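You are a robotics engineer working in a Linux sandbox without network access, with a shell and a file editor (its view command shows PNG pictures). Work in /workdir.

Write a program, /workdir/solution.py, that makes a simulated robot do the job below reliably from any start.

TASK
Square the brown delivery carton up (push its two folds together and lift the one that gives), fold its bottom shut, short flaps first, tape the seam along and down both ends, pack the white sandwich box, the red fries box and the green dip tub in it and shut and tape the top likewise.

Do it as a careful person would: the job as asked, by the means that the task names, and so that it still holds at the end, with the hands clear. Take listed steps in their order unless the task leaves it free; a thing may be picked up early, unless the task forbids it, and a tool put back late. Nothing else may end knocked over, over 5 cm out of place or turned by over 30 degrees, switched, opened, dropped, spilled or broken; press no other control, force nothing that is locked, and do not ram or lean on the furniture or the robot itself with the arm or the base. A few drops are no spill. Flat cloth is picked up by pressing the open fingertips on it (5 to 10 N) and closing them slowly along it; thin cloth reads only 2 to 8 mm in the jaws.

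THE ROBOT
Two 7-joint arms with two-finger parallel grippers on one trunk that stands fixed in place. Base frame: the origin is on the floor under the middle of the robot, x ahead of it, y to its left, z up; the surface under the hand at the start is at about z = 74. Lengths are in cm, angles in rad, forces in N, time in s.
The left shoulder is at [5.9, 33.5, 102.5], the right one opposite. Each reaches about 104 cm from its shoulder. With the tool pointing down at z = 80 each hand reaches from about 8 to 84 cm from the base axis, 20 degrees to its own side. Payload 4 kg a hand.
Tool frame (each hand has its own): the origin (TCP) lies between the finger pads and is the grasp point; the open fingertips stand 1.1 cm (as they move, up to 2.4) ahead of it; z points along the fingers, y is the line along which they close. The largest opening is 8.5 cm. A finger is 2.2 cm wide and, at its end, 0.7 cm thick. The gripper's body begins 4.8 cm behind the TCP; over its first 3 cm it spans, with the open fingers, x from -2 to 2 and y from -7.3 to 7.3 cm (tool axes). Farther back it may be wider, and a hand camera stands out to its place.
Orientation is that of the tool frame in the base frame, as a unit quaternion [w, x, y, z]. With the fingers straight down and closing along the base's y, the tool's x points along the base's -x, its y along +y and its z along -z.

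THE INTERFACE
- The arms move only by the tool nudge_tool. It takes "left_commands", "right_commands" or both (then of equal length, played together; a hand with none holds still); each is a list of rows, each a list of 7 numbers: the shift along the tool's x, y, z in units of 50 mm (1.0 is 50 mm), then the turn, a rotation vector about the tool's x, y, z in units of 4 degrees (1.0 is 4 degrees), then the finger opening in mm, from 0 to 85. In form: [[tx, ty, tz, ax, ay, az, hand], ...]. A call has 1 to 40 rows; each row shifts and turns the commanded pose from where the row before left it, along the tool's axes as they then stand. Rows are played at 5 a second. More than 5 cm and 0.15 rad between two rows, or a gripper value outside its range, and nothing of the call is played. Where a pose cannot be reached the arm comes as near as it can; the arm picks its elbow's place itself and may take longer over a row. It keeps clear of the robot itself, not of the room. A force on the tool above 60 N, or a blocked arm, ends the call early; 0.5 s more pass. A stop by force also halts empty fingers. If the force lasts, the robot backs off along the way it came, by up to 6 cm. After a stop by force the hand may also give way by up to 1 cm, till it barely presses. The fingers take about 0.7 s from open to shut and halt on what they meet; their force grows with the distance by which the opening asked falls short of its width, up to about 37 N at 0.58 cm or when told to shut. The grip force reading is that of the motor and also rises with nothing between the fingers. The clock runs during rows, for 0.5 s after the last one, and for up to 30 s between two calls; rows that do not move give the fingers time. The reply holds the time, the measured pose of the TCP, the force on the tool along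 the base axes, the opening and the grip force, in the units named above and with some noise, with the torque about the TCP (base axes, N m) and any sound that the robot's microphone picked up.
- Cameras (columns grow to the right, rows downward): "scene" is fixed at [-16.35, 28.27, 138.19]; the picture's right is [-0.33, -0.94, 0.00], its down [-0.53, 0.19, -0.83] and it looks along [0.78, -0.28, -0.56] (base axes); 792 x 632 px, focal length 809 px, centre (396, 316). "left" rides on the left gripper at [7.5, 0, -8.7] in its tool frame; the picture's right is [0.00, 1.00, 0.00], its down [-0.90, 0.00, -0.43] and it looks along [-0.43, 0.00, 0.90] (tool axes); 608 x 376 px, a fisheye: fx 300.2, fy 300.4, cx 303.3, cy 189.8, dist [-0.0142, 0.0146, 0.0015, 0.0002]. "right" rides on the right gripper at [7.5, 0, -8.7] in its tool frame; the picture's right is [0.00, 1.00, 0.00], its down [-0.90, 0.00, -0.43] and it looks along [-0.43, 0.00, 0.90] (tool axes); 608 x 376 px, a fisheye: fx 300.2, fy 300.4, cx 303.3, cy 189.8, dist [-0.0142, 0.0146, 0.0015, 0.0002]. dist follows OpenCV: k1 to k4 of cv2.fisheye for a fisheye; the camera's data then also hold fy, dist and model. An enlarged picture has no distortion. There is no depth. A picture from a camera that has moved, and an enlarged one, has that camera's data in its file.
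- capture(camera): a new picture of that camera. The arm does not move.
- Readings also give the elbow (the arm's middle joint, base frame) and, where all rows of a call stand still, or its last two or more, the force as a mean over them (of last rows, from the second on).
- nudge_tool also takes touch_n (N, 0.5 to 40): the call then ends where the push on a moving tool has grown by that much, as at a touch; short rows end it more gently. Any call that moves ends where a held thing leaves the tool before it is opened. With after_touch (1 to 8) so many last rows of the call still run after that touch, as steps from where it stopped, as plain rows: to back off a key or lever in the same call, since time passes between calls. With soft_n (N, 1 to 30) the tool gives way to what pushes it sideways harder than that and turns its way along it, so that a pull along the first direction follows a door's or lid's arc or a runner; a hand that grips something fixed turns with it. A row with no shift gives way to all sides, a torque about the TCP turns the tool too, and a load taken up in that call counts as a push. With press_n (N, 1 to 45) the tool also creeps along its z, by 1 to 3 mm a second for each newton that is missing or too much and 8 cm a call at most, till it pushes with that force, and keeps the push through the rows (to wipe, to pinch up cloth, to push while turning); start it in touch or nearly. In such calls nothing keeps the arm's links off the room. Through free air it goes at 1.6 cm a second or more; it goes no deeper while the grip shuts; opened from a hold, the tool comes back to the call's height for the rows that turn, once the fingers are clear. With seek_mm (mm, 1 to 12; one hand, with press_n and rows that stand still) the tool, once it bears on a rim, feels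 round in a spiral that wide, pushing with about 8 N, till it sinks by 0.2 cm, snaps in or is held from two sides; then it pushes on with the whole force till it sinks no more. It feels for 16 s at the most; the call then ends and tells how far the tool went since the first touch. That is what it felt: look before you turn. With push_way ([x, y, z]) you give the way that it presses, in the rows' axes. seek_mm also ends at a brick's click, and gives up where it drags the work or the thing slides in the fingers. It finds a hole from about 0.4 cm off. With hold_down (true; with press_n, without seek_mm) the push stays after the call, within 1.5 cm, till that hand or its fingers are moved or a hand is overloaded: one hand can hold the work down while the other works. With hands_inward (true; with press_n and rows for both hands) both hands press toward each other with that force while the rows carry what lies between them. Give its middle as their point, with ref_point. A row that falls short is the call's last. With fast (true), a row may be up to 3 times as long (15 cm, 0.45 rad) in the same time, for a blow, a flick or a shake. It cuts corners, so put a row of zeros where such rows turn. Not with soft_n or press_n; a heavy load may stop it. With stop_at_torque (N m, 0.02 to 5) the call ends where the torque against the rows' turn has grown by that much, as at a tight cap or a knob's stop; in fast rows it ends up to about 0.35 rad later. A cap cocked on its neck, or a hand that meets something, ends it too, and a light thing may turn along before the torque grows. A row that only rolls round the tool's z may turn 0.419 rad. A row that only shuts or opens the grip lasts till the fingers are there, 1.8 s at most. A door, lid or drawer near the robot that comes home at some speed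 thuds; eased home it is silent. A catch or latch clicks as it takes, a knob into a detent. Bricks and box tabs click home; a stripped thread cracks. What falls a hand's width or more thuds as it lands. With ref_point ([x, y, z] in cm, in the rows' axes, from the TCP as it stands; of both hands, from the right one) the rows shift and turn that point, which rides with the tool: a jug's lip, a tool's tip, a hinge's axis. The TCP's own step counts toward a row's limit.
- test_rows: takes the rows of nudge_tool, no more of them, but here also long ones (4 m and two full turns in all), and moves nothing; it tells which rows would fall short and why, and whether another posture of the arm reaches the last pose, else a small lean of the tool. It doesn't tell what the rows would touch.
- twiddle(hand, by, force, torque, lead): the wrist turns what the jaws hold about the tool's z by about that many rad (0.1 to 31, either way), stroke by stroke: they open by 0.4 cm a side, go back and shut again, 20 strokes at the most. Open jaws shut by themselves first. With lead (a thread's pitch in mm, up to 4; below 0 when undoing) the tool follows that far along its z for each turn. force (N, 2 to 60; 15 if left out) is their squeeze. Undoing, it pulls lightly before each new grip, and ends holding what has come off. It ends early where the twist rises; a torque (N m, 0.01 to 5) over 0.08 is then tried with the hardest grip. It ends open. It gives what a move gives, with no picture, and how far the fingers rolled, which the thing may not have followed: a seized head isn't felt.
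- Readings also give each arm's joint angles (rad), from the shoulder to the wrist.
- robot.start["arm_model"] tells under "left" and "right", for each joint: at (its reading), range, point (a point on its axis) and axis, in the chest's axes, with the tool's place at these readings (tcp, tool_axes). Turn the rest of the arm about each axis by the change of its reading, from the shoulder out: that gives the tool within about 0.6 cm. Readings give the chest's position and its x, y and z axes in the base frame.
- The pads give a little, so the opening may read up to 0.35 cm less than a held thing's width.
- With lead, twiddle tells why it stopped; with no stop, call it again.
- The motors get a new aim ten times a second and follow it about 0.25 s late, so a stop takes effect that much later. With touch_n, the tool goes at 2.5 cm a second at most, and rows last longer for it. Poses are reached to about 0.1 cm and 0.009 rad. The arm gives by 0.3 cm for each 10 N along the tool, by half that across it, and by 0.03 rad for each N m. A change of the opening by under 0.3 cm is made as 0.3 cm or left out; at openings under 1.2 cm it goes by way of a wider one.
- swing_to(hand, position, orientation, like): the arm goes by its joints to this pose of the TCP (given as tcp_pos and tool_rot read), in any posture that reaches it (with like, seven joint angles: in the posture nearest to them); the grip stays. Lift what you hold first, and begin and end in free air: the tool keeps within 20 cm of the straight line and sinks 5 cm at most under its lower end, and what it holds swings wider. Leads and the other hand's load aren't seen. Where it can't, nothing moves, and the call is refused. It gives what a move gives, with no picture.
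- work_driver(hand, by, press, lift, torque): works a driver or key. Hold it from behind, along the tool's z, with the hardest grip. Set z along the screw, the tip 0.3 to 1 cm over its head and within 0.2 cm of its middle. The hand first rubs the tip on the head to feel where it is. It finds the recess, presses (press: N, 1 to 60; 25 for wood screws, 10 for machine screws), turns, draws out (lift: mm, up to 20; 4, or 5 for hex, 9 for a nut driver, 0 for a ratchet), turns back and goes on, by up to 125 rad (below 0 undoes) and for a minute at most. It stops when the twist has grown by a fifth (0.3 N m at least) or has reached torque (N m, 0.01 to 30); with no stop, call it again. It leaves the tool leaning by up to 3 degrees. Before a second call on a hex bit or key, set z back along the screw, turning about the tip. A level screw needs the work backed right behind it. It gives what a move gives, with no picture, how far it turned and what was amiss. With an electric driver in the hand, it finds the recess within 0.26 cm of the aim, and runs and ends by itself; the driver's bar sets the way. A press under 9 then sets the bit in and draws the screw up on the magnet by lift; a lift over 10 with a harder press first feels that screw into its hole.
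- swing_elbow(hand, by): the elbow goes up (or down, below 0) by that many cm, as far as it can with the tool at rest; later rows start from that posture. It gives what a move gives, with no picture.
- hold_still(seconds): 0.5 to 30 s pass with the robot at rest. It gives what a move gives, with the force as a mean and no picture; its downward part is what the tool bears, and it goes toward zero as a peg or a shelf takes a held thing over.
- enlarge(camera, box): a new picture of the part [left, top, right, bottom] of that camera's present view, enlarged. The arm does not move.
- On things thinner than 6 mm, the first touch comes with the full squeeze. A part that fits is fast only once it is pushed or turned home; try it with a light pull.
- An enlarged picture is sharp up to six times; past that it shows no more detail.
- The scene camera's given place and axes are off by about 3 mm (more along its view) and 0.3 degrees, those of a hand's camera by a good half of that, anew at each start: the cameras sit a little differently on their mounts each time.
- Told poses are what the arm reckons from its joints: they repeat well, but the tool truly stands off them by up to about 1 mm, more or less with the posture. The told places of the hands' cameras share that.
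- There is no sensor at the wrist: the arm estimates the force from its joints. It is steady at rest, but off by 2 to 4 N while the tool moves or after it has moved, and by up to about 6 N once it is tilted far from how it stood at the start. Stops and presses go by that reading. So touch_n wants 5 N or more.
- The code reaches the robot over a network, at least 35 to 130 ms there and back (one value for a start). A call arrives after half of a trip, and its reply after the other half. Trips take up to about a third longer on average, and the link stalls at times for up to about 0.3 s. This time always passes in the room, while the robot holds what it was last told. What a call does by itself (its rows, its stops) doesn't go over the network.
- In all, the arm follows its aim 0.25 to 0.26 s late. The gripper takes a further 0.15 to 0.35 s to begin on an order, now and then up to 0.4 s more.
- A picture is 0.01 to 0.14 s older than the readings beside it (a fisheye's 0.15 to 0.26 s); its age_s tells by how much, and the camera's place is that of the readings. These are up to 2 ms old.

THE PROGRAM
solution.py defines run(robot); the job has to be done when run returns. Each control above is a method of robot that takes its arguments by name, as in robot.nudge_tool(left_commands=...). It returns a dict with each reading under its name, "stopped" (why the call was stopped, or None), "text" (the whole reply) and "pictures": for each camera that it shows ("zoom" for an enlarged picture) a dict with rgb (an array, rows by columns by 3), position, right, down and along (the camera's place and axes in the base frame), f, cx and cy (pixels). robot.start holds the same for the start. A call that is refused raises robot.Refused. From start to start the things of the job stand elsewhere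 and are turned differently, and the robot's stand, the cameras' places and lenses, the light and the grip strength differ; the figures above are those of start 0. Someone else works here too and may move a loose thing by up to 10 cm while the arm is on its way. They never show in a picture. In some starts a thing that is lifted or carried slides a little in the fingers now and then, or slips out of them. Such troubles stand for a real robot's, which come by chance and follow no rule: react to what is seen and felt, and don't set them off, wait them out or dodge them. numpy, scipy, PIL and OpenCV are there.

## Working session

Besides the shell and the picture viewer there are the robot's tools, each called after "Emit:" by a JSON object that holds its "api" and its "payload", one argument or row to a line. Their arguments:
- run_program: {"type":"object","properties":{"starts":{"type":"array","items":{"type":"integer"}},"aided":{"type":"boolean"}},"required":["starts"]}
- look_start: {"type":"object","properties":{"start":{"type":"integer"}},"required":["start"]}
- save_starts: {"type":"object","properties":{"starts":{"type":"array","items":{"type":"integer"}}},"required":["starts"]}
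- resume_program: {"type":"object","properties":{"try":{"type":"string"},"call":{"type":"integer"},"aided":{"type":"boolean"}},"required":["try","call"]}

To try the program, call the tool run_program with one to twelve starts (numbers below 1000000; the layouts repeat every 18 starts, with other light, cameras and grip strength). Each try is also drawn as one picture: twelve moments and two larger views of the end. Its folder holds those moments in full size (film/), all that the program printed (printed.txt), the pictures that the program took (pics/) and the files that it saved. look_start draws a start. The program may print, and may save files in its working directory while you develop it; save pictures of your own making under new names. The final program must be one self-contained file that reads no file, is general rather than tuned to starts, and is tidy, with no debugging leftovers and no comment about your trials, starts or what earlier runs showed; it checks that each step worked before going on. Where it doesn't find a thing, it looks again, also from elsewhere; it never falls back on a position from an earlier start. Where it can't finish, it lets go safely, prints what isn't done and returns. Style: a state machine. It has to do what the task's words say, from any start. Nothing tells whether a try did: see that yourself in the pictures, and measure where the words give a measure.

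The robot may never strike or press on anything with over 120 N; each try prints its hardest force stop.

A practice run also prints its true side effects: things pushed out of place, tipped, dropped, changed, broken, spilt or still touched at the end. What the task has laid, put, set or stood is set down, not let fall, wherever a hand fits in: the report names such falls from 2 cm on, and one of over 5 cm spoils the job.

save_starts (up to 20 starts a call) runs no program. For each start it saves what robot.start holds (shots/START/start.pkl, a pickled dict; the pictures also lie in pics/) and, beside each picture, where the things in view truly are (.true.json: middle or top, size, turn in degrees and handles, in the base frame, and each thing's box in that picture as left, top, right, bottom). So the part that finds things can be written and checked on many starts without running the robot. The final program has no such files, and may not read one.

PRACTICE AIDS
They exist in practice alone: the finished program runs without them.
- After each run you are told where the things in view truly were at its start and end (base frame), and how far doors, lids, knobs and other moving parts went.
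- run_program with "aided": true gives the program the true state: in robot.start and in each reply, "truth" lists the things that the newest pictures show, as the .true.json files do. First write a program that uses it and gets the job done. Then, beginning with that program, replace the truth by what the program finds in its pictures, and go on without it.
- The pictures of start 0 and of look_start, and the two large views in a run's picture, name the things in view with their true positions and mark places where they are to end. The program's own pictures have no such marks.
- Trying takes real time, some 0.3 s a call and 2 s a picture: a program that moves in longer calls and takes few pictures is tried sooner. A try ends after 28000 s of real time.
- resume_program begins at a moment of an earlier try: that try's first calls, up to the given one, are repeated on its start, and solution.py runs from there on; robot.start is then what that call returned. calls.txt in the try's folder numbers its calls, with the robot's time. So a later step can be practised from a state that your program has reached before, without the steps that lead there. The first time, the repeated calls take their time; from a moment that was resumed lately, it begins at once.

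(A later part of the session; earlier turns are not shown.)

```bash
mkdir -p /workdir/src; cd /workdir
cat > src/10_geometry.py <<'EOF'
"""Square a flat carton, tape its bottom, turn it over, pack it and tape its top.

Lengths are in cm, angles in degrees, finger openings in mm. The carton's own axes are x along its
length (to the robot's right), y away from the robot and z up from the table.
"""
from collections import Counter, namedtuple
from itertools import product

import cv2
import numpy as np
from scipy.spatial.transform import Rotation

X, Y, Z = np.eye(3)
HANDS = ('left', 'right')
SIDE = {'left': -1, 'right': 1}
SHOULDER = {'left': np.array([5.9, 33.5, 102.5]), 'right': np.array([5.9, -33.5, 102.5])}
TABLE = 74.0
WRIST = 31.0                    # from the TCP back to the wrist's centre
REACH = 70.0                    # from the shoulder to the wrist's centre

HALF_LENGTH, HALF_WIDTH = 12.4, 8.9     # the carton, outside
HALF_WALL, FLAP = 5.05, 8.5
MIDDLE = (8.9, 13.6, 8.9, 5.3)  # height of the walls' middle after 0 to 3 quarter turns
LYING, BOTTOM_UP, ON_ITS_SIDE, UPRIGHT = range(4)
FLOOR = 0.8                     # of the carton, inside
BOARD = 1.2                     # thickness of the board under the food

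SANDWICH, FRIES, TUB = 'sandwich box', 'fries box', 'dip tub'
SIZE = {SANDWICH: (13.5, 5.6, 4.3), FRIES: (10.5, 5.4, 4.0), TUB: (5.2, 5.2, 3.8)}

# The tape gun as it lies: origin at the roll's middle, x from the handle to the nose, z up.
GUN_HEIGHT = 3.0
GUN_GRIP = np.array([-10.0, -2.8, 0.0])
ROLLER, ROLLER_RADIUS = np.array([10.5, -6.0, 0.0]), 1.2


class Trouble(Exception):
    """A step did not work."""


# ---------------------------------------------------------------------------------------- geometry

def vec(x, y, z):
    return np.array([x, y, z], float)


def unit(v):
    return v / np.linalg.norm(v)


def cos_sin(angle):
    return np.cos(np.radians(angle)), np.sin(np.radians(angle))


def heading(v):
    return np.degrees(np.arctan2(v[1], v[0]))


def wrap(angle, period=360):
    return (angle + period / 2) % period - period / 2


def rot(axis, angle):
    return Rotation.from_rotvec(unit(axis) * np.radians(angle)).as_matrix()


def turn_between(first, second):
    """Rotation vector (rad), in the axes of the first orientation, that leads to the second."""
    return Rotation.from_matrix(first.T @ second).as_rotvec()


def aimed(along, camera):
    """Tool axes with the fingers along one direction and the camera toward another."""
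    z = unit(along)
    x = unit(camera - (camera @ z) * z)
    return np.column_stack([x, np.cross(z, x), z])


def excess(value):
    return np.maximum(value, 0)


def outside(points, half_x, half_y):
    """Distance of points, given in a rectangle's axes, from its outline; below 0 inside."""
    dx, dy = np.abs(points[..., 0]) - half_x, np.abs(points[..., 1]) - half_y
    return np.hypot(excess(dx), excess(dy)) + np.minimum(np.maximum(dx, dy), 0)


class Pose(namedtuple('Pose', 'p R grip', defaults=[None])):
    """A place and axes, with the finger opening if they are a tool's."""

    @staticmethod
    def on_table(x, y, yaw, height=0.0):
        return Pose(vec(x, y, TABLE + height), rot(Z, yaw))

    @property
    def yaw(self):
        return heading(self.R[:, 0])

    @property
    def wrist(self):
        return self.p - WRIST * self.R[:, 2]

    def __matmul__(self, other):
        return Pose(self.point(other.p), self.R @ other.R, other.grip)

    def inverse(self):
        return Pose(-self.R.T @ self.p, self.R.T)

    def point(self, local):
        return self.p + np.asarray(local) @ self.R.T

    def local(self, point):
        return (point - self.p) @ self.R

    def moved(self, shift):
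        return self._replace(p=self.p + shift)

    def opened(self, grip):
        return self._replace(grip=grip)

    def toward(self, other, share):
        turn = Rotation.from_rotvec(share * turn_between(self.R, other.R)).as_matrix()
        return Pose(self.p + share * (other.p - self.p), self.R @ turn, other.grip)

    def gap(self, other):
        """Distance and angle to another pose."""
        return np.linalg.norm(other.p - self.p), np.degrees(np.linalg.norm(turn_between(self.R, other.R)))


def stretch(hand, pose):
    return np.linalg.norm(pose.wrist - SHOULDER[hand])


def within_reach(hand, pose, reach=REACH - 3):
    """The pose, drawn level toward the shoulder as far as the arm needs."""
    arm = pose.wrist - SHOULDER[hand]
    level = np.hypot(arm[0], arm[1])
    spare = np.sqrt(max(reach ** 2 - arm[2] ** 2, 900))
    return pose.moved(-excess(level - spare) / level * vec(arm[0], arm[1], 0))
EOF
cat > src/20_arms.py <<'EOF'
# -------------------------------------------------------------------------------------------- arms

class Arms:
    """Moves the hands through absolute poses and keeps the newest readings."""

    def __init__(self, robot):
        self.robot = robot
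        self.reading = robot.start
        self.aim = {hand: self.pose(hand).opened(min(85.0, 10 * self.width(hand))) for hand in HANDS}
        self.carrying = dict.fromkeys(HANDS)
        self.heard = ''

    def pose(self, hand):
        w, x, y, z = self.reading[hand + '_tool_rot']
        return Pose(np.array(self.reading[hand + '_tcp_pos'], float), Rotation.from_quat([x, y, z, w]).as_matrix())

    def force(self, hand):
        return np.array(self.reading[hand + '_ft_force'], float)

    def width(self, hand):
        return self.reading[hand + '_width']

    def lag(self, hand):
        """How far a load keeps the tool from its aim."""
        return self.pose(hand).p - self.aim[hand].p

    def settle(self, *hands):
        """Take the measured poses for the aims."""
        for hand in hands:
            self.aim[hand] = self.pose(hand).opened(self.aim[hand].grip)

    def wait(self, seconds):
        self.reading = self.robot.hold_still(seconds=seconds)

    def move(self, step=3.0, turn=8.0, hold=0, touch=None, **ways):
        """Lead hands through a pose or a list of poses each. Tells whether a touch ended the move."""
        rows = self._rows({hand: [way] if isinstance(way, Pose) else way for hand, way in ways.items()}, step, turn)
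        rows += rows[-1:] * hold
        self.heard = ''
        while rows:
            batch, rows = rows[:40], rows[40:]
            stop = self._play(batch, touch)
            if stop and 'left the tool' not in stop:
                if touch and 'touch' in stop:
                    return True
                raise Trouble(f'an arm was stopped: {stop}')
            for hand, thing in self.carrying.items():
                if thing and (self.width(hand) < 1.0 or stop and hand in stop):
                    self.carrying[hand] = None
                    raise Trouble(f'the {thing} slipped out of the fingers')
            if stop:
                rows = batch[self._nearest(batch) + 1:] + rows
            if rows and any(self.aim[hand].gap(goal)[0] > 4.9 or self.aim[hand].gap(goal)[1] > 8.5
                            for hand, goal in rows[0].items()):
                rows[:1] = self._rows({hand: [goal] for hand, goal in rows[0].items()}, step, turn)
        return False

    def shift(self, step=3.0, **shifts):
        self.move(step=step, **{hand: self.aim[hand].moved(shift) for hand, shift in shifts.items()})

    def set_fingers(self, hand, opening):
        self.move(hold=3, **{hand: self.aim[hand].opened(opening)})

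    def travel(self, rise=0.0, **goals):
        """Go through free air, over an arc that high, and come to rest."""
        self.move(step=4.0, hold=2, **{hand: self._sweep(hand, goal, rise) for hand, goal in goals.items()})
        for hand, goal in goals.items():
            distance, angle = self.pose(hand).gap(goal)
            if distance > 1.2 or angle > 5:
                self._swing(hand, goal)
        self.settle(*goals)

    def _sweep(self, hand, goal, rise):
        """Poses on the way to the goal that keep the wrist's last joint away from its ends."""
        def split(pose):
            axis = np.cross(-Z, pose.R[:, 2])
            tilt = axis / (np.linalg.norm(axis) + 1e-9) * np.arccos(np.clip(-pose.R[2, 2], -1, 1))
            spin = heading(Rotation.from_rotvec(-tilt).apply(pose.R[:, 0]))
            return tilt, spin, heading(pose.wrist - SHOULDER[hand])

        start = self.aim[hand]
        joints = self.reading[hand + '_joint angles']
        (tilt0, spin0, arm0), (tilt1, spin1, arm1) = split(start), split(goal)
        rolled = arm0 + np.degrees(joints[4] + joints[6])
        spin0, spin1 = rolled + wrap(spin0 - rolled), arm1 + wrap(spin1 - arm1)
        way = []
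        for share in np.linspace(0, 1, 7)[1:-1]:
            tilt = Rotation.from_rotvec(tilt0 + share * (tilt1 - tilt0)).as_matrix()
            axes = tilt @ rot(Z, spin0 + share * (spin1 - spin0)) @ aimed(-Z, X)
            place = start.p + share * (goal.p - start.p) + rise * np.sin(np.pi * share) * Z
            way.append(within_reach(hand, Pose(place, axes, goal.grip), REACH - 1))
        return way + [goal]

    def _swing(self, hand, goal):
        x, y, z, w = Rotation.from_matrix(goal.R).as_quat()
        usual = [-np.radians(heading(goal.wrist - SHOULDER[hand])), 0.7, 0.0, 1.4, 0.0, 0.9, 0.0]
        self.reading = self.robot.swing_to(hand=hand, position=goal.p.tolist(), orientation=[w, x, y, z], like=usual)
        if self.pose(hand).gap(goal)[0] > 1.5:
            raise Trouble(f'the {hand} arm does not get there')

    def _rows(self, ways, step, turn):
        """The ways cut into steps that the robot accepts, the same number for each hand."""
        rows, last = [], {hand: self.aim[hand] for hand in ways}
        for index in range(max(map(len, ways.values()))):
            goals = {hand: way[min(index, len(way) - 1)] for hand, way in ways.items()}
            goals = {hand: goal.opened(last[hand].grip) if goal.grip is None else goal for hand, goal in goals.items()}
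            need = max(max(np.array(last[hand].gap(goal)) / (step, turn)) for hand, goal in goals.items())
            count = max(1, int(np.ceil(need - 1e-6)))
            rows += [{hand: last[hand].toward(goal, k / count) for hand, goal in goals.items()}
                     for k in range(1, count + 1)]
            last = goals
        return rows

    def _nearest(self, rows):
        return int(np.argmin([sum(self.pose(hand).gap(goal)[0] for hand, goal in row.items()) for row in rows]))

    def _play(self, rows, touch):
        order = {'touch_n': touch} if touch else {}
        for hand in rows[0]:
            commands = order[hand + '_commands'] = []
            for row in rows:
                last, self.aim[hand] = self.aim[hand], row[hand]
                turn = turn_between(last.R, row[hand].R) / np.radians(4)
                commands.append([*map(float, (*last.local(row[hand].p) / 5, *turn, row[hand].grip))])
        self.reading = self.robot.nudge_tool(**order)
        text, stop = self.reading['text'], self.reading['stopped']
        self.heard += ' '.join(line for line in text.splitlines() if line.startswith('heard'))
        self.settle(*(hand for hand in HANDS if f'{hand} hand out of reach' in text))
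        if stop:
            self.settle(*(HANDS if 'measured one' in stop else rows[0]))
        return stop
EOF
cat > src/40_poses.py <<'EOF'
# ---------------------------------------------------------------- tool poses, in the carton's axes

def fingertips(axes, point, corner):
    """Shut fingers with one corner or edge of their end at the point."""
    return Pose(point - axes @ vec(1.1 * corner[0], 0.7 * corner[1], 2.3), axes, 0)


def pushing(axes, point, push):
    """Shut fingers with the part of their end that leads a push at the point."""
    return fingertips(axes, point, np.clip(8 * push @ axes, -1, 1))


def at_fold(side, x, z, lean, tilt=25):
    """A fingertip's corner against the left (-1) or right (1) end of the carton as it is squared."""
    return fingertips(rot(X, tilt) @ rot(Y, side * lean) @ aimed(-Z, Y), vec(x, 0, z), (-1, -side))


def turner(middle, roll, gap):
    """Both left fingertips on the left wall, the hand rolled toward the robot about the carton's length."""
    c, s = cos_sin(55)
    inward = rot(X, roll) @ -Z
    axes = aimed(c * X + s * inward, -X)
    return Pose(middle - (HALF_LENGTH + gap) * X - axes @ vec(-1.1, 0, 1.87), axes, 60)


def pivot(middle, tilt, gap):
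    """One right fingertip's corner on the right wall, for the carton to turn about."""
    axes = rot(X, tilt) @ rot(Y, 28) @ aimed(-Z, X) @ rot(Z, 12)
    return pushing(axes, middle + (HALF_LENGTH + gap) * X, -X)


def at_short_flap(side, deck, angle):
    """Shut fingers behind a short flap that is folded in by the angle."""
    c, s = cos_sin(angle)
    along, push = vec(-side * s, 0, c), vec(-side * c, 0, -s)
    lean, tilt = np.interp(angle, [0, 60, 130], [12, 18, 12]), np.interp(angle, [0, 90], [28, 17])
    axes = rot(X, tilt) @ rot(Y, side * lean) @ aimed(-Z, side * X)
    return pushing(axes, vec(side * 12.15, 1.2, deck - 0.6) + 6.3 * along - 0.2 * push, push)


def on_short_flaps(deck, height):
    """Open fingers with a tip over each short flap, beside the far wall."""
    axes = rot(X, 12) @ aimed(-Z, Y)
    return Pose(vec(0, 5.7, deck + height) - 1.1 * axes[:, 2], axes, 85)


def at_long_flap(side, deck, angle, grip, back=0.0):
    """Fingers astride the left end of the near (-1) or far (1) long flap, folded in by the angle."""
    c, s = cos_sin(angle)
    along = vec(0, -side * s, c)
    place = vec(-11.8 - back, side * 8.7, deck - 0.2) + 6.6 * along
    return Pose(place, aimed(X - 0.27 * along, along), grip)


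def on_long_flaps(deck, height):
    """Open fingers with a tip over each long flap."""
    axes = rot(Y, -40) @ aimed(-Z, X)
    return Pose(vec(-4, 0, deck + height) - axes @ vec(-1.1, 0, 1.1), axes, 85)


def beside_seam(deck, height):
    """Shut fingers on the far flap, out of the tape gun's way."""
    axes = rot(Z, -32) @ rot(Y, -47) @ aimed(-Z, X)
    return pushing(axes, vec(-6.5, 6.2, deck + height), -Z)


def facing_gun(deck):
    """The left camera level, looking along the seam."""
    return Pose(vec(-13, 0, deck + 13), aimed(X - 0.1 * Z, Z), 85)


def watching(side, deck):
    """A camera on the carton from beyond one of its ends."""
    return Pose(vec(side * 18.5, -4, deck + 6), rot(X, 28) @ rot(Y, side * 18) @ aimed(-Z, side * X), 85)


def taping(x, z, lean):
    """The gun over the seam with its roller at the place, the handle leaning leftward by the angle."""
    axes = rot(Y, -lean) @ np.column_stack([-Z, X, -Y])
    return Pose(vec(x, 0, z) - axes @ ROLLER, axes)


def gun_grip(skew=0.0):
    """The tool on the handle, in the gun's axes."""
    return Pose(GUN_GRIP, rot(Z, skew) @ aimed(X - Z, -X))


def food_grip(name, pitch, roll=0.0, skew=0.0):
    """The tool on a piece of food, in its axes: origin under its middle, x along its length."""
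    along = 0.0 if name == TUB else min(0.18 * pitch - 2.2, 0.0)
    axes = rot(Z, skew) @ rot(X, roll) @ rot(Y, -pitch) @ aimed(-Z, X)
    return Pose(vec(along, 0, SIZE[name][2] - 0.8), axes)


def key_poses(turns):
    """The poses that stretch the arms most while the carton stands with one of its ends up."""
    deck, middle = MIDDLE[turns] + 5.3, vec(0, 0, MIDDLE[turns])
    poses = [('left', turner(middle, -30, 3)), ('left', at_short_flap(-1, deck, 130)),
             ('left', at_long_flap(1, deck, 0, 0)), ('left', at_long_flap(-1, deck, 0, 0, 7)),
             ('left', on_long_flaps(deck, 8)), ('left', beside_seam(deck, 3)),
             ('right', pivot(middle, 35, 3)), ('right', at_short_flap(1, deck, -20)),
             ('right', on_short_flaps(deck, 8))]
    poses += [('right', taping(x, deck + z, lean) @ gun_grip()) for x, z, lean in ((17, -1, -20), (-14, -5, 58))]
    if turns == UPRIGHT:
        poses.append(('right', Pose(vec(4, -1, deck + 10), rot(X, 8) @ aimed(-Z, Y))))
    return poses


class Bench:
    """The free part of the table, and the choice of places on it."""

    SPOTS = [vec(-23.5, y, 0) for y in (-3, 1, 5, 9)]   # beside the carton, for handing food on

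    def __init__(self, flat, edge, food):
        self.flat, self.edge = flat, edge
        points = np.array([place.p for place in food.values()])
        row = np.linalg.svd(points[:, :2] - points[:, :2].mean(0))[2][0]
        self.board = Pose.on_table(*points[:, :2].mean(0), heading(row))

    def room(self, points):
        """Clearance from the table's edge, from the board and from what stands behind and right of the flat."""
        flat = self.flat.local(points)
        return np.minimum.reduce([self.edge.local(points)[..., 1], outside(self.board.local(points), 14.3, 9.3),
                                  18.5 - flat[..., 1], 31 - flat[..., 0]])

    def squaring_shift(self):
        """How far the flat has to go to the right for the left hand to keep off the board."""
        hand = np.array([vec(x, y, 0) for x in range(-26, -11, 2) for y in (-9, -4, 2)])
        for shift in range(0, 10):
            if outside(self.board.local(self.flat.point(hand + shift * X)), 14.3, 9.3).min() > 0:
                return shift
        return 10

    def work_place(self, turns, food, with_spot=False):
        """Where the carton stands best for both arms."""
        x, y, yaw = (a.ravel() for a in np.meshgrid(np.arange(40., 80), np.arange(-40., 15), np.arange(-110., -20, 3)))
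        c, s = cos_sin(yaw)

        def placed(p):
            return np.stack([x + c * p[0] - s * p[1], y + s * p[0] + c * p[1], np.full_like(x, TABLE + p[2])], -1)

        def tightest(middle, half_x, half_y):
            ring = [middle + vec(i * half_x, j * half_y, 0) for i, j in product((-1, 0, 1), repeat=2) if i or j]
            return np.min([self.room(placed(point)) for point in ring], 0)

        cost = 0.002 * (yaw + 65) ** 2 + 3 * excess(3.5 - tightest(0 * X, HALF_LENGTH, HALF_WIDTH)) ** 2
        for hand, pose in key_poses(turns):
            own, other = (np.linalg.norm(placed(pose.wrist) - SHOULDER[h], axis=1)
                          for h in (HANDS if hand == 'left' else HANDS[::-1]))
            cost += 0.1 * excess(own - 62) ** 2 + 2 * excess(own - 68) ** 2
            cost += 0.3 * excess(34 - own) ** 2 + 0.3 * excess(28 - other) ** 2
        for place in food.values():
            dx, dy = place.p[0] - x, place.p[1] - y
            distance = outside(np.stack([c * dx + s * dy, c * dy - s * dx], -1), HALF_LENGTH, HALF_WIDTH)
            cost += excess(14 - distance) ** 2
        if with_spot:
            cost += 2 * excess(2.5 - np.max([tightest(spot, 2.8, 6.8) for spot in self.SPOTS], 0)) ** 2
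        best = cost.argmin()
        return Pose.on_table(x[best], y[best], yaw[best])

    def spot(self, box):
        """The freest place beside the carton for a piece of food, its length across the carton."""
        ring = np.array([vec(2.8 * i, 6.8 * j, 0) for i, j in product((-1, 0, 1), repeat=2)])
        best = max(self.SPOTS, key=lambda spot: min(self.room(box.point(spot + ring)).min(), 4) - 0.02 * abs(spot[1]))
        return box @ Pose(best, rot(Z, 90))


def choose_grip(hand, name, place, box, for_packing):
    """The most upright grip within reach, as the food's place (turned to suit) and the tool on it; or None."""
    if name == TUB:
        turns, pitches, rolls, skews = range(0, 360, 15), [36] if for_packing else [15, 25, 36, 45], [0], [0]
    elif for_packing:
        turns, pitches, rolls, skews = (0, 180), (5, 0, 10, 15), (0, -4, 4, -8, 8), [0]
    else:
        turns, pitches, rolls, skews = (0, 180), range(0, 41, 5), range(-28, 29, 4), (0, -12, 12)
    body = np.array([vec(9.8, 0, -8.4), vec(-5.4, 0, -10), vec(0, 7.4, -5), vec(0, -7.4, -5), vec(-4.5, 0, -18)])
    options = []
    for turn, pitch, roll, skew in product(turns, pitches, rolls, skews):
        turned = place @ Pose(0 * X, rot(Z, turn))
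        grip = food_grip(name, pitch, roll, skew)
        tool = turned @ grip
        reach = stretch(hand, tool.moved(2 * Z))
        spin = abs(wrap(tool.yaw - heading(tool.wrist - SHOULDER[hand])))
        if 27 < reach < REACH and spin < 145:
            crowding = excess(2.5 - outside(box.local(tool.point(body)), HALF_LENGTH, HALF_WIDTH).min())
            cost = (0.3 * abs(pitch - 5) + abs(roll) + 0.6 * abs(skew) + 0.03 * spin + 8 * crowding
                    + excess(reach - 66) ** 2 / 2 + excess(36 - reach))
            options.append((cost, turned, grip, pitch))
    return min(options, key=lambda option: option[0])[1:] if options else None
EOF
cat > dev/p1.py <<'EOF'
import json,time
np.set_printoptions(precision=1,suppress=True,linewidth=200)
L=json.load(open('dev/layouts.json')); E=json.load(open('dev/edges.json'))
NAMES={SANDWICH:'white sandwich box',FRIES:'red fries box',TUB:'green dip tub'}
def layout(s):
    l=L[str(s)]; c=l['brown delivery carton']; flat=Pose.on_table(*c['centre'][:2],c['yaw'])
    a,d=E[str(s)]; cc,ss=cos_sin(a+90); edge=Pose.on_table(d*cc,d*ss,a)
    food={k:Pose.on_table(*l[n]['centre'][:2],l[n]['yaw'],BOARD) for k,n in NAMES.items()}
    return flat,edge,food
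if __name__=='__main__':
  for s in range(18):
    flat,edge,food=layout(s); b=Bench(flat,edge,food)
    w1=b.work_place(BOTTOM_UP,food)
    far=[k for k in food if not choose_grip('right',k,food[k],w1,True)]
    w3=b.work_place(UPRIGHT,food,bool(far))
    o=f'{s:2d} sh{b.squaring_shift():2d}'
    for t,w in ((1,w1),(3,w3)):
        r=[stretch(h,w@p) for h,p in key_poses(t)]
        ring=np.array([vec(i*12.4,j*8.9,0) for i in(-1,0,1) for j in (-1,0,1)])
        cross=np.linalg.norm((w@key_poses(t)[10][1]).wrist-SHOULDER['left'])
        o+=f' |{w.p[:2]} {w.yaw:.0f} max {max(r):.0f}@{np.argmax(r)} min {min(r):.0f} room {b.room(w.point(ring)).min():.1f} x{cross:.0f} food {min(outside(w.local(f.p),12.4,8.9) for f in food.values()):.0f}'
    sp=b.spot(w3); ring=np.array([vec(6.8*i,2.8*j,0) for i in(-1,0,1) for j in (-1,0,1)])
    o+=f' spot{sp.p[:2]} {b.room(sp.point(ring)).min():.1f}'
    for k in food:
        h='left' if k in far else 'right'; g=choose_grip(h,k,food[k],w3,k not in far)
        if g is None: o+=f' {k[0]}:NONE'; continue
        t=g[0]@g[1]; z=g[1].R[:,2]
        o+=f' {k[0]}:{h[0]} p{g[2]} r{np.degrees(np.arcsin(g[1].R[2,1])):.0f} {stretch(h,t):.0f}'
    print(o)
EOF
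cat src/10_geometry.py src/40_poses.py dev/p1.py > tmp/t.py; time python3 tmp/t.py
```

```text
 0 sh 6 |[ 64. -14.] -65 max 68@5 min 31 room 3.0 x24 food 24 |[ 66. -16.] -62 max 67@5 min 32 room 3.5 x25 food 26 spot[55.9  5.2] 6.7 s:r p10 r0 66 f:r p15 r-4 69 d:r p36 r0 63
 1 sh 0 |[ 61. -22.] -65 max 67@5 min 31 room 3.3 x28 food 19 |[ 61. -24.] -65 max 67@5 min 32 room 3.3 x27 food 20 spot[59.2  1.1] 4.9 s:l p30 r0 67 f:l p25 r0 66 d:l p25 r0 64
 2 sh 1 |[64. -7.] -68 max 70@8 min 32 room 2.6 x23 food 25 |[ 68. -12.] -62 max 68@8 min 32 room 2.8 x24 food 30 spot[57.9  9.2] 7.2 s:l p5 r0 54 f:r p15 r8 69 d:r p36 r0 52
 3 sh 9 |[ 64. -14.] -65 max 68@5 min 31 room 3.2 x24 food 25 |[ 65. -13.] -68 max 69@5 min 33 room 3.0 x23 food 24 spot[60.8 10.7] 4.3 s:r p5 r0 62 f:r p5 r0 64 d:r p36 r0 52
 4 sh10 |[ 62. -19.] -65 max 67@5 min 31 room 3.5 x26 food 18 |[ 63. -21.] -62 max 66@5 min 31 room 3.3 x27 food 21 spot[59.9  4. ] -2.2 s:r p5 r0 66 f:r p5 r0 56 d:r p36 r0 37
 5 sh 0 |[ 62. -19.] -65 max 67@5 min 31 room 3.3 x26 food 18 |[ 64. -20.] -65 max 68@5 min 33 room 4.0 x26 food 19 spot[51.3  0. ] -0.9 s:r p5 r0 55 f:r p5 r0 52 d:r p36 r0 36
 6 sh10 |[ 64. -14.] -65 max 68@5 min 31 room 3.2 x24 food 15 |[ 67. -19.] -62 max 69@5 min 34 room 2.3 x28 food 22 spot[63.9  6. ] -0.1 s:l p5 r0 53 f:r p5 r0 65 d:r p36 r0 38
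 7 sh 6 |[ 61. -20.] -68 max 68@5 min 31 room 3.4 x26 food 19 |[ 61. -23.] -65 max 66@5 min 31 room 2.6 x27 food 22 spot[55.6  0.4] 2.6 s:l p5 r-28 69 f:l p5 r-12 68 d:r p36 r0 61
 8 sh 9 |[ 63. -19.] -65 max 68@5 min 31 room 3.8 x27 food 20 |[ 64. -20.] -65 max 68@5 min 33 room 3.8 x26 food 22 spot[55.   1.7] 1.7 s:r p5 r0 62 f:r p5 r0 63 d:r p36 r0 50
 9 sh10 |[ 62. -21.] -65 max 68@5 min 31 room 3.8 x28 food 16 |[ 62. -23.] -65 max 67@5 min 32 room 3.8 x27 food 17 spot[56.6  0.4] 4.4 s:l p10 r0 66 f:l p20 r0 67 d:r p36 r0 63
10 sh 0 |[ 62. -19.] -65 max 67@5 min 31 room 3.4 x26 food 25 |[ 64. -20.] -65 max 68@5 min 33 room 4.1 x26 food 26 spot[51.3  0. ] 4.9 s:r p15 r0 68 f:r p5 r0 67 d:r p36 r0 49
11 sh 1 |[ 64. -14.] -65 max 68@5 min 31 room 3.1 x24 food 23 |[ 66. -16.] -62 max 67@5 min 32 room 3.6 x25 food 25 spot[52.3  3.3] 2.6 s:r p5 r0 63 f:r p15 r4 67 d:r p36 r0 63
12 sh 2 |[ 59. -24.] -68 max 68@5 min 31 room 5.1 x28 food 24 |[ 60. -25.] -65 max 66@5 min 32 room 3.7 x28 food 25 spot[51.  -3.3] 4.1 s:r p15 r0 69 f:l p5 r0 68 d:r p36 r0 67
13 sh 9 |[ 63. -19.] -65 max 68@5 min 31 room 3.7 x27 food 18 |[ 64. -20.] -65 max 68@5 min 33 room 3.7 x26 food 19 spot[58.6  3.4] -0.7 s:r p5 r0 67 f:r p5 r0 57 d:r p36 r0 37
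14 sh 0 |[ 62. -21.] -65 max 68@5 min 31 room 3.9 x28 food 17 |[ 62. -23.] -65 max 67@5 min 32 room 3.9 x27 food 19 spot[56.6  0.4] 4.5 s:l p15 r0 66 f:l p20 r0 66 d:r p36 r0 64
15 sh 4 |[ 66. -16.] -62 max 69@5 min 32 room 2.6 x27 food 15 |[ 66. -22.] -62 max 69@5 min 34 room 2.6 x29 food 21 spot[59.4  1.1] 1.8 s:l p5 r24 69 f:l p5 r8 67 d:r p36 r0 62
16 sh10 |[ 63. -19.] -65 max 68@5 min 31 room 4.0 x27 food 13 |[ 64. -20.] -65 max 68@5 min 33 room 4.0 x26 food 15 spot[58.6  3.4] -2.4 s:r p5 r0 48 f:r p5 r0 49 d:r p36 r0 37
17 sh 8 |[ 64. -15.] -65 max 68@5 min 31 room 3.2 x25 food 14 |[ 66. -17.] -62 max 67@5 min 32 room 3.8 x26 food 17 spot[59.4  6.1] -2.5 s:r p5 r0 61 f:r p5 r0 58 d:r p36 r0 42
real	0m7.960s
user	0m6.965s
sys	0m1.054s
```

```bash
cd /workdir && ls -la . src dev
```

```text
.:
total 76
drwxr-xr-x 10 agent agent  4096 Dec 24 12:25 .
drwxr-xr-x 22 root  root   4096 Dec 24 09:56 ..
drwxr-xr-x  2 agent agent  4096 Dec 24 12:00 __pycache__
drwxr-xr-x  2 agent agent  4096 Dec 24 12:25 dev
-rwxr-xr-x  1 agent agent   295 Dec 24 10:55 lg.sh
-rw-r--r--  1 agent agent     0 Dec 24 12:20 log.txt
-rwxr-xr-x  1 agent agent   131 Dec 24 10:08 mk.sh
-rwxr-xr-x  1 agent agent  1015 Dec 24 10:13 mont.py
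drwxr-xr-x  2 agent agent  4096 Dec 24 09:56 pics
-rwxr-xr-x  1 agent agent   110 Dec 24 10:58 rk.sh
drwxr-xr-x 26 agent agent  4096 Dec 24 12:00 runs
drwxr-xr-x 20 agent agent  4096 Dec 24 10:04 shots
-rw-r--r--  1 agent agent 16211 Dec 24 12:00 solution.py
drwxr-xr-x  2 agent agent  4096 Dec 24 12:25 src
drwxr-xr-x  3 agent agent  4096 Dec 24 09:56 start0
drwxr-xr-x  2 agent agent  4096 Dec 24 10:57 tmp

dev:
total 160
drwxr-xr-x  2 agent agent  4096 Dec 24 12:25 .
drwxr-xr-x 10 agent agent  4096 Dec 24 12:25 ..
-rw-r--r--  1 agent agent   547 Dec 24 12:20 edges.json
-rw-r--r--  1 agent agent  1486 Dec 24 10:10 exp1.py
-rw-r--r--  1 agent agent  1657 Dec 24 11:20 exp10.py
-rw-r--r--  1 agent agent  1593 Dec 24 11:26 exp11.py
-rw-r--r--  1 agent agent  1057 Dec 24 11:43 exp12.py
-rw-r--r--  1 agent agent   737 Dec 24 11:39 exp13.py
-rw-r--r--  1 agent agent   877 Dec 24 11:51 exp14.py
-rw-r--r--  1 agent agent  1355 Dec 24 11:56 exp15.py
-rw-r--r--  1 agent agent   661 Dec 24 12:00 exp16.py
-rw-r--r--  1 agent agent  3556 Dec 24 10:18 exp2.py
-rw-r--r--  1 agent agent  1727 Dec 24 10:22 exp3.py
-rw-r--r--  1 agent agent   888 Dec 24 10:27 exp4.py
-rw-r--r--  1 agent agent  1833 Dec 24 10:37 exp5.py
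-rw-r--r--  1 agent agent  3433 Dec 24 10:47 exp6.py
-rw-r--r--  1 agent agent  2701 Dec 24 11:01 exp7.py
-rw-r--r--  1 agent agent  1939 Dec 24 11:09 exp8.py
-rw-r--r--  1 agent agent   542 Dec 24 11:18 exp9.py
-rw-r--r--  1 agent agent   508 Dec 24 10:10 k1.py
-rw-r--r--  1 agent agent  1425 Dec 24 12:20 k10.py
-rw-r--r--  1 agent agent   793 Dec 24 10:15 k2.py
-rw-r--r--  1 agent agent   598 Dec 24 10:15 k3.py
-rw-r--r--  1 agent agent   706 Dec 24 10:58 k4.py
-rw-r--r--  1 agent agent   755 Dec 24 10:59 k5.py
-rw-r--r--  1 agent agent   687 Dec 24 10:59 k6.py
-rw-r--r--  1 agent agent   475 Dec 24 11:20 k7.py
-rw-r--r--  1 agent agent  1117 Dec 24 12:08 k8.py
-rw-r--r--  1 agent agent   444 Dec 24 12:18 k9.py
-rw-r--r--  1 agent agent 19406 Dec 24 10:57 layouts.json
-rw-r--r--  1 agent agent 15550 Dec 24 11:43 lib.py
-rw-r--r--  1 agent agent  1727 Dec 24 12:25 p1.py
-rw-r--r--  1 agent agent   907 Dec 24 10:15 util.py

src:
total 36
drwxr-xr-x  2 agent agent 4096 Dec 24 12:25 .
drwxr-xr-x 10 agent agent 4096 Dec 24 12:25 ..
-rw-r--r--  1 agent agent 4516 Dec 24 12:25 10_geometry.py
-rw-r--r--  1 agent agent 6622 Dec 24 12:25 20_arms.py
-rw-r--r--  1 agent agent 9250 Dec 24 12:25 40_poses.py
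```

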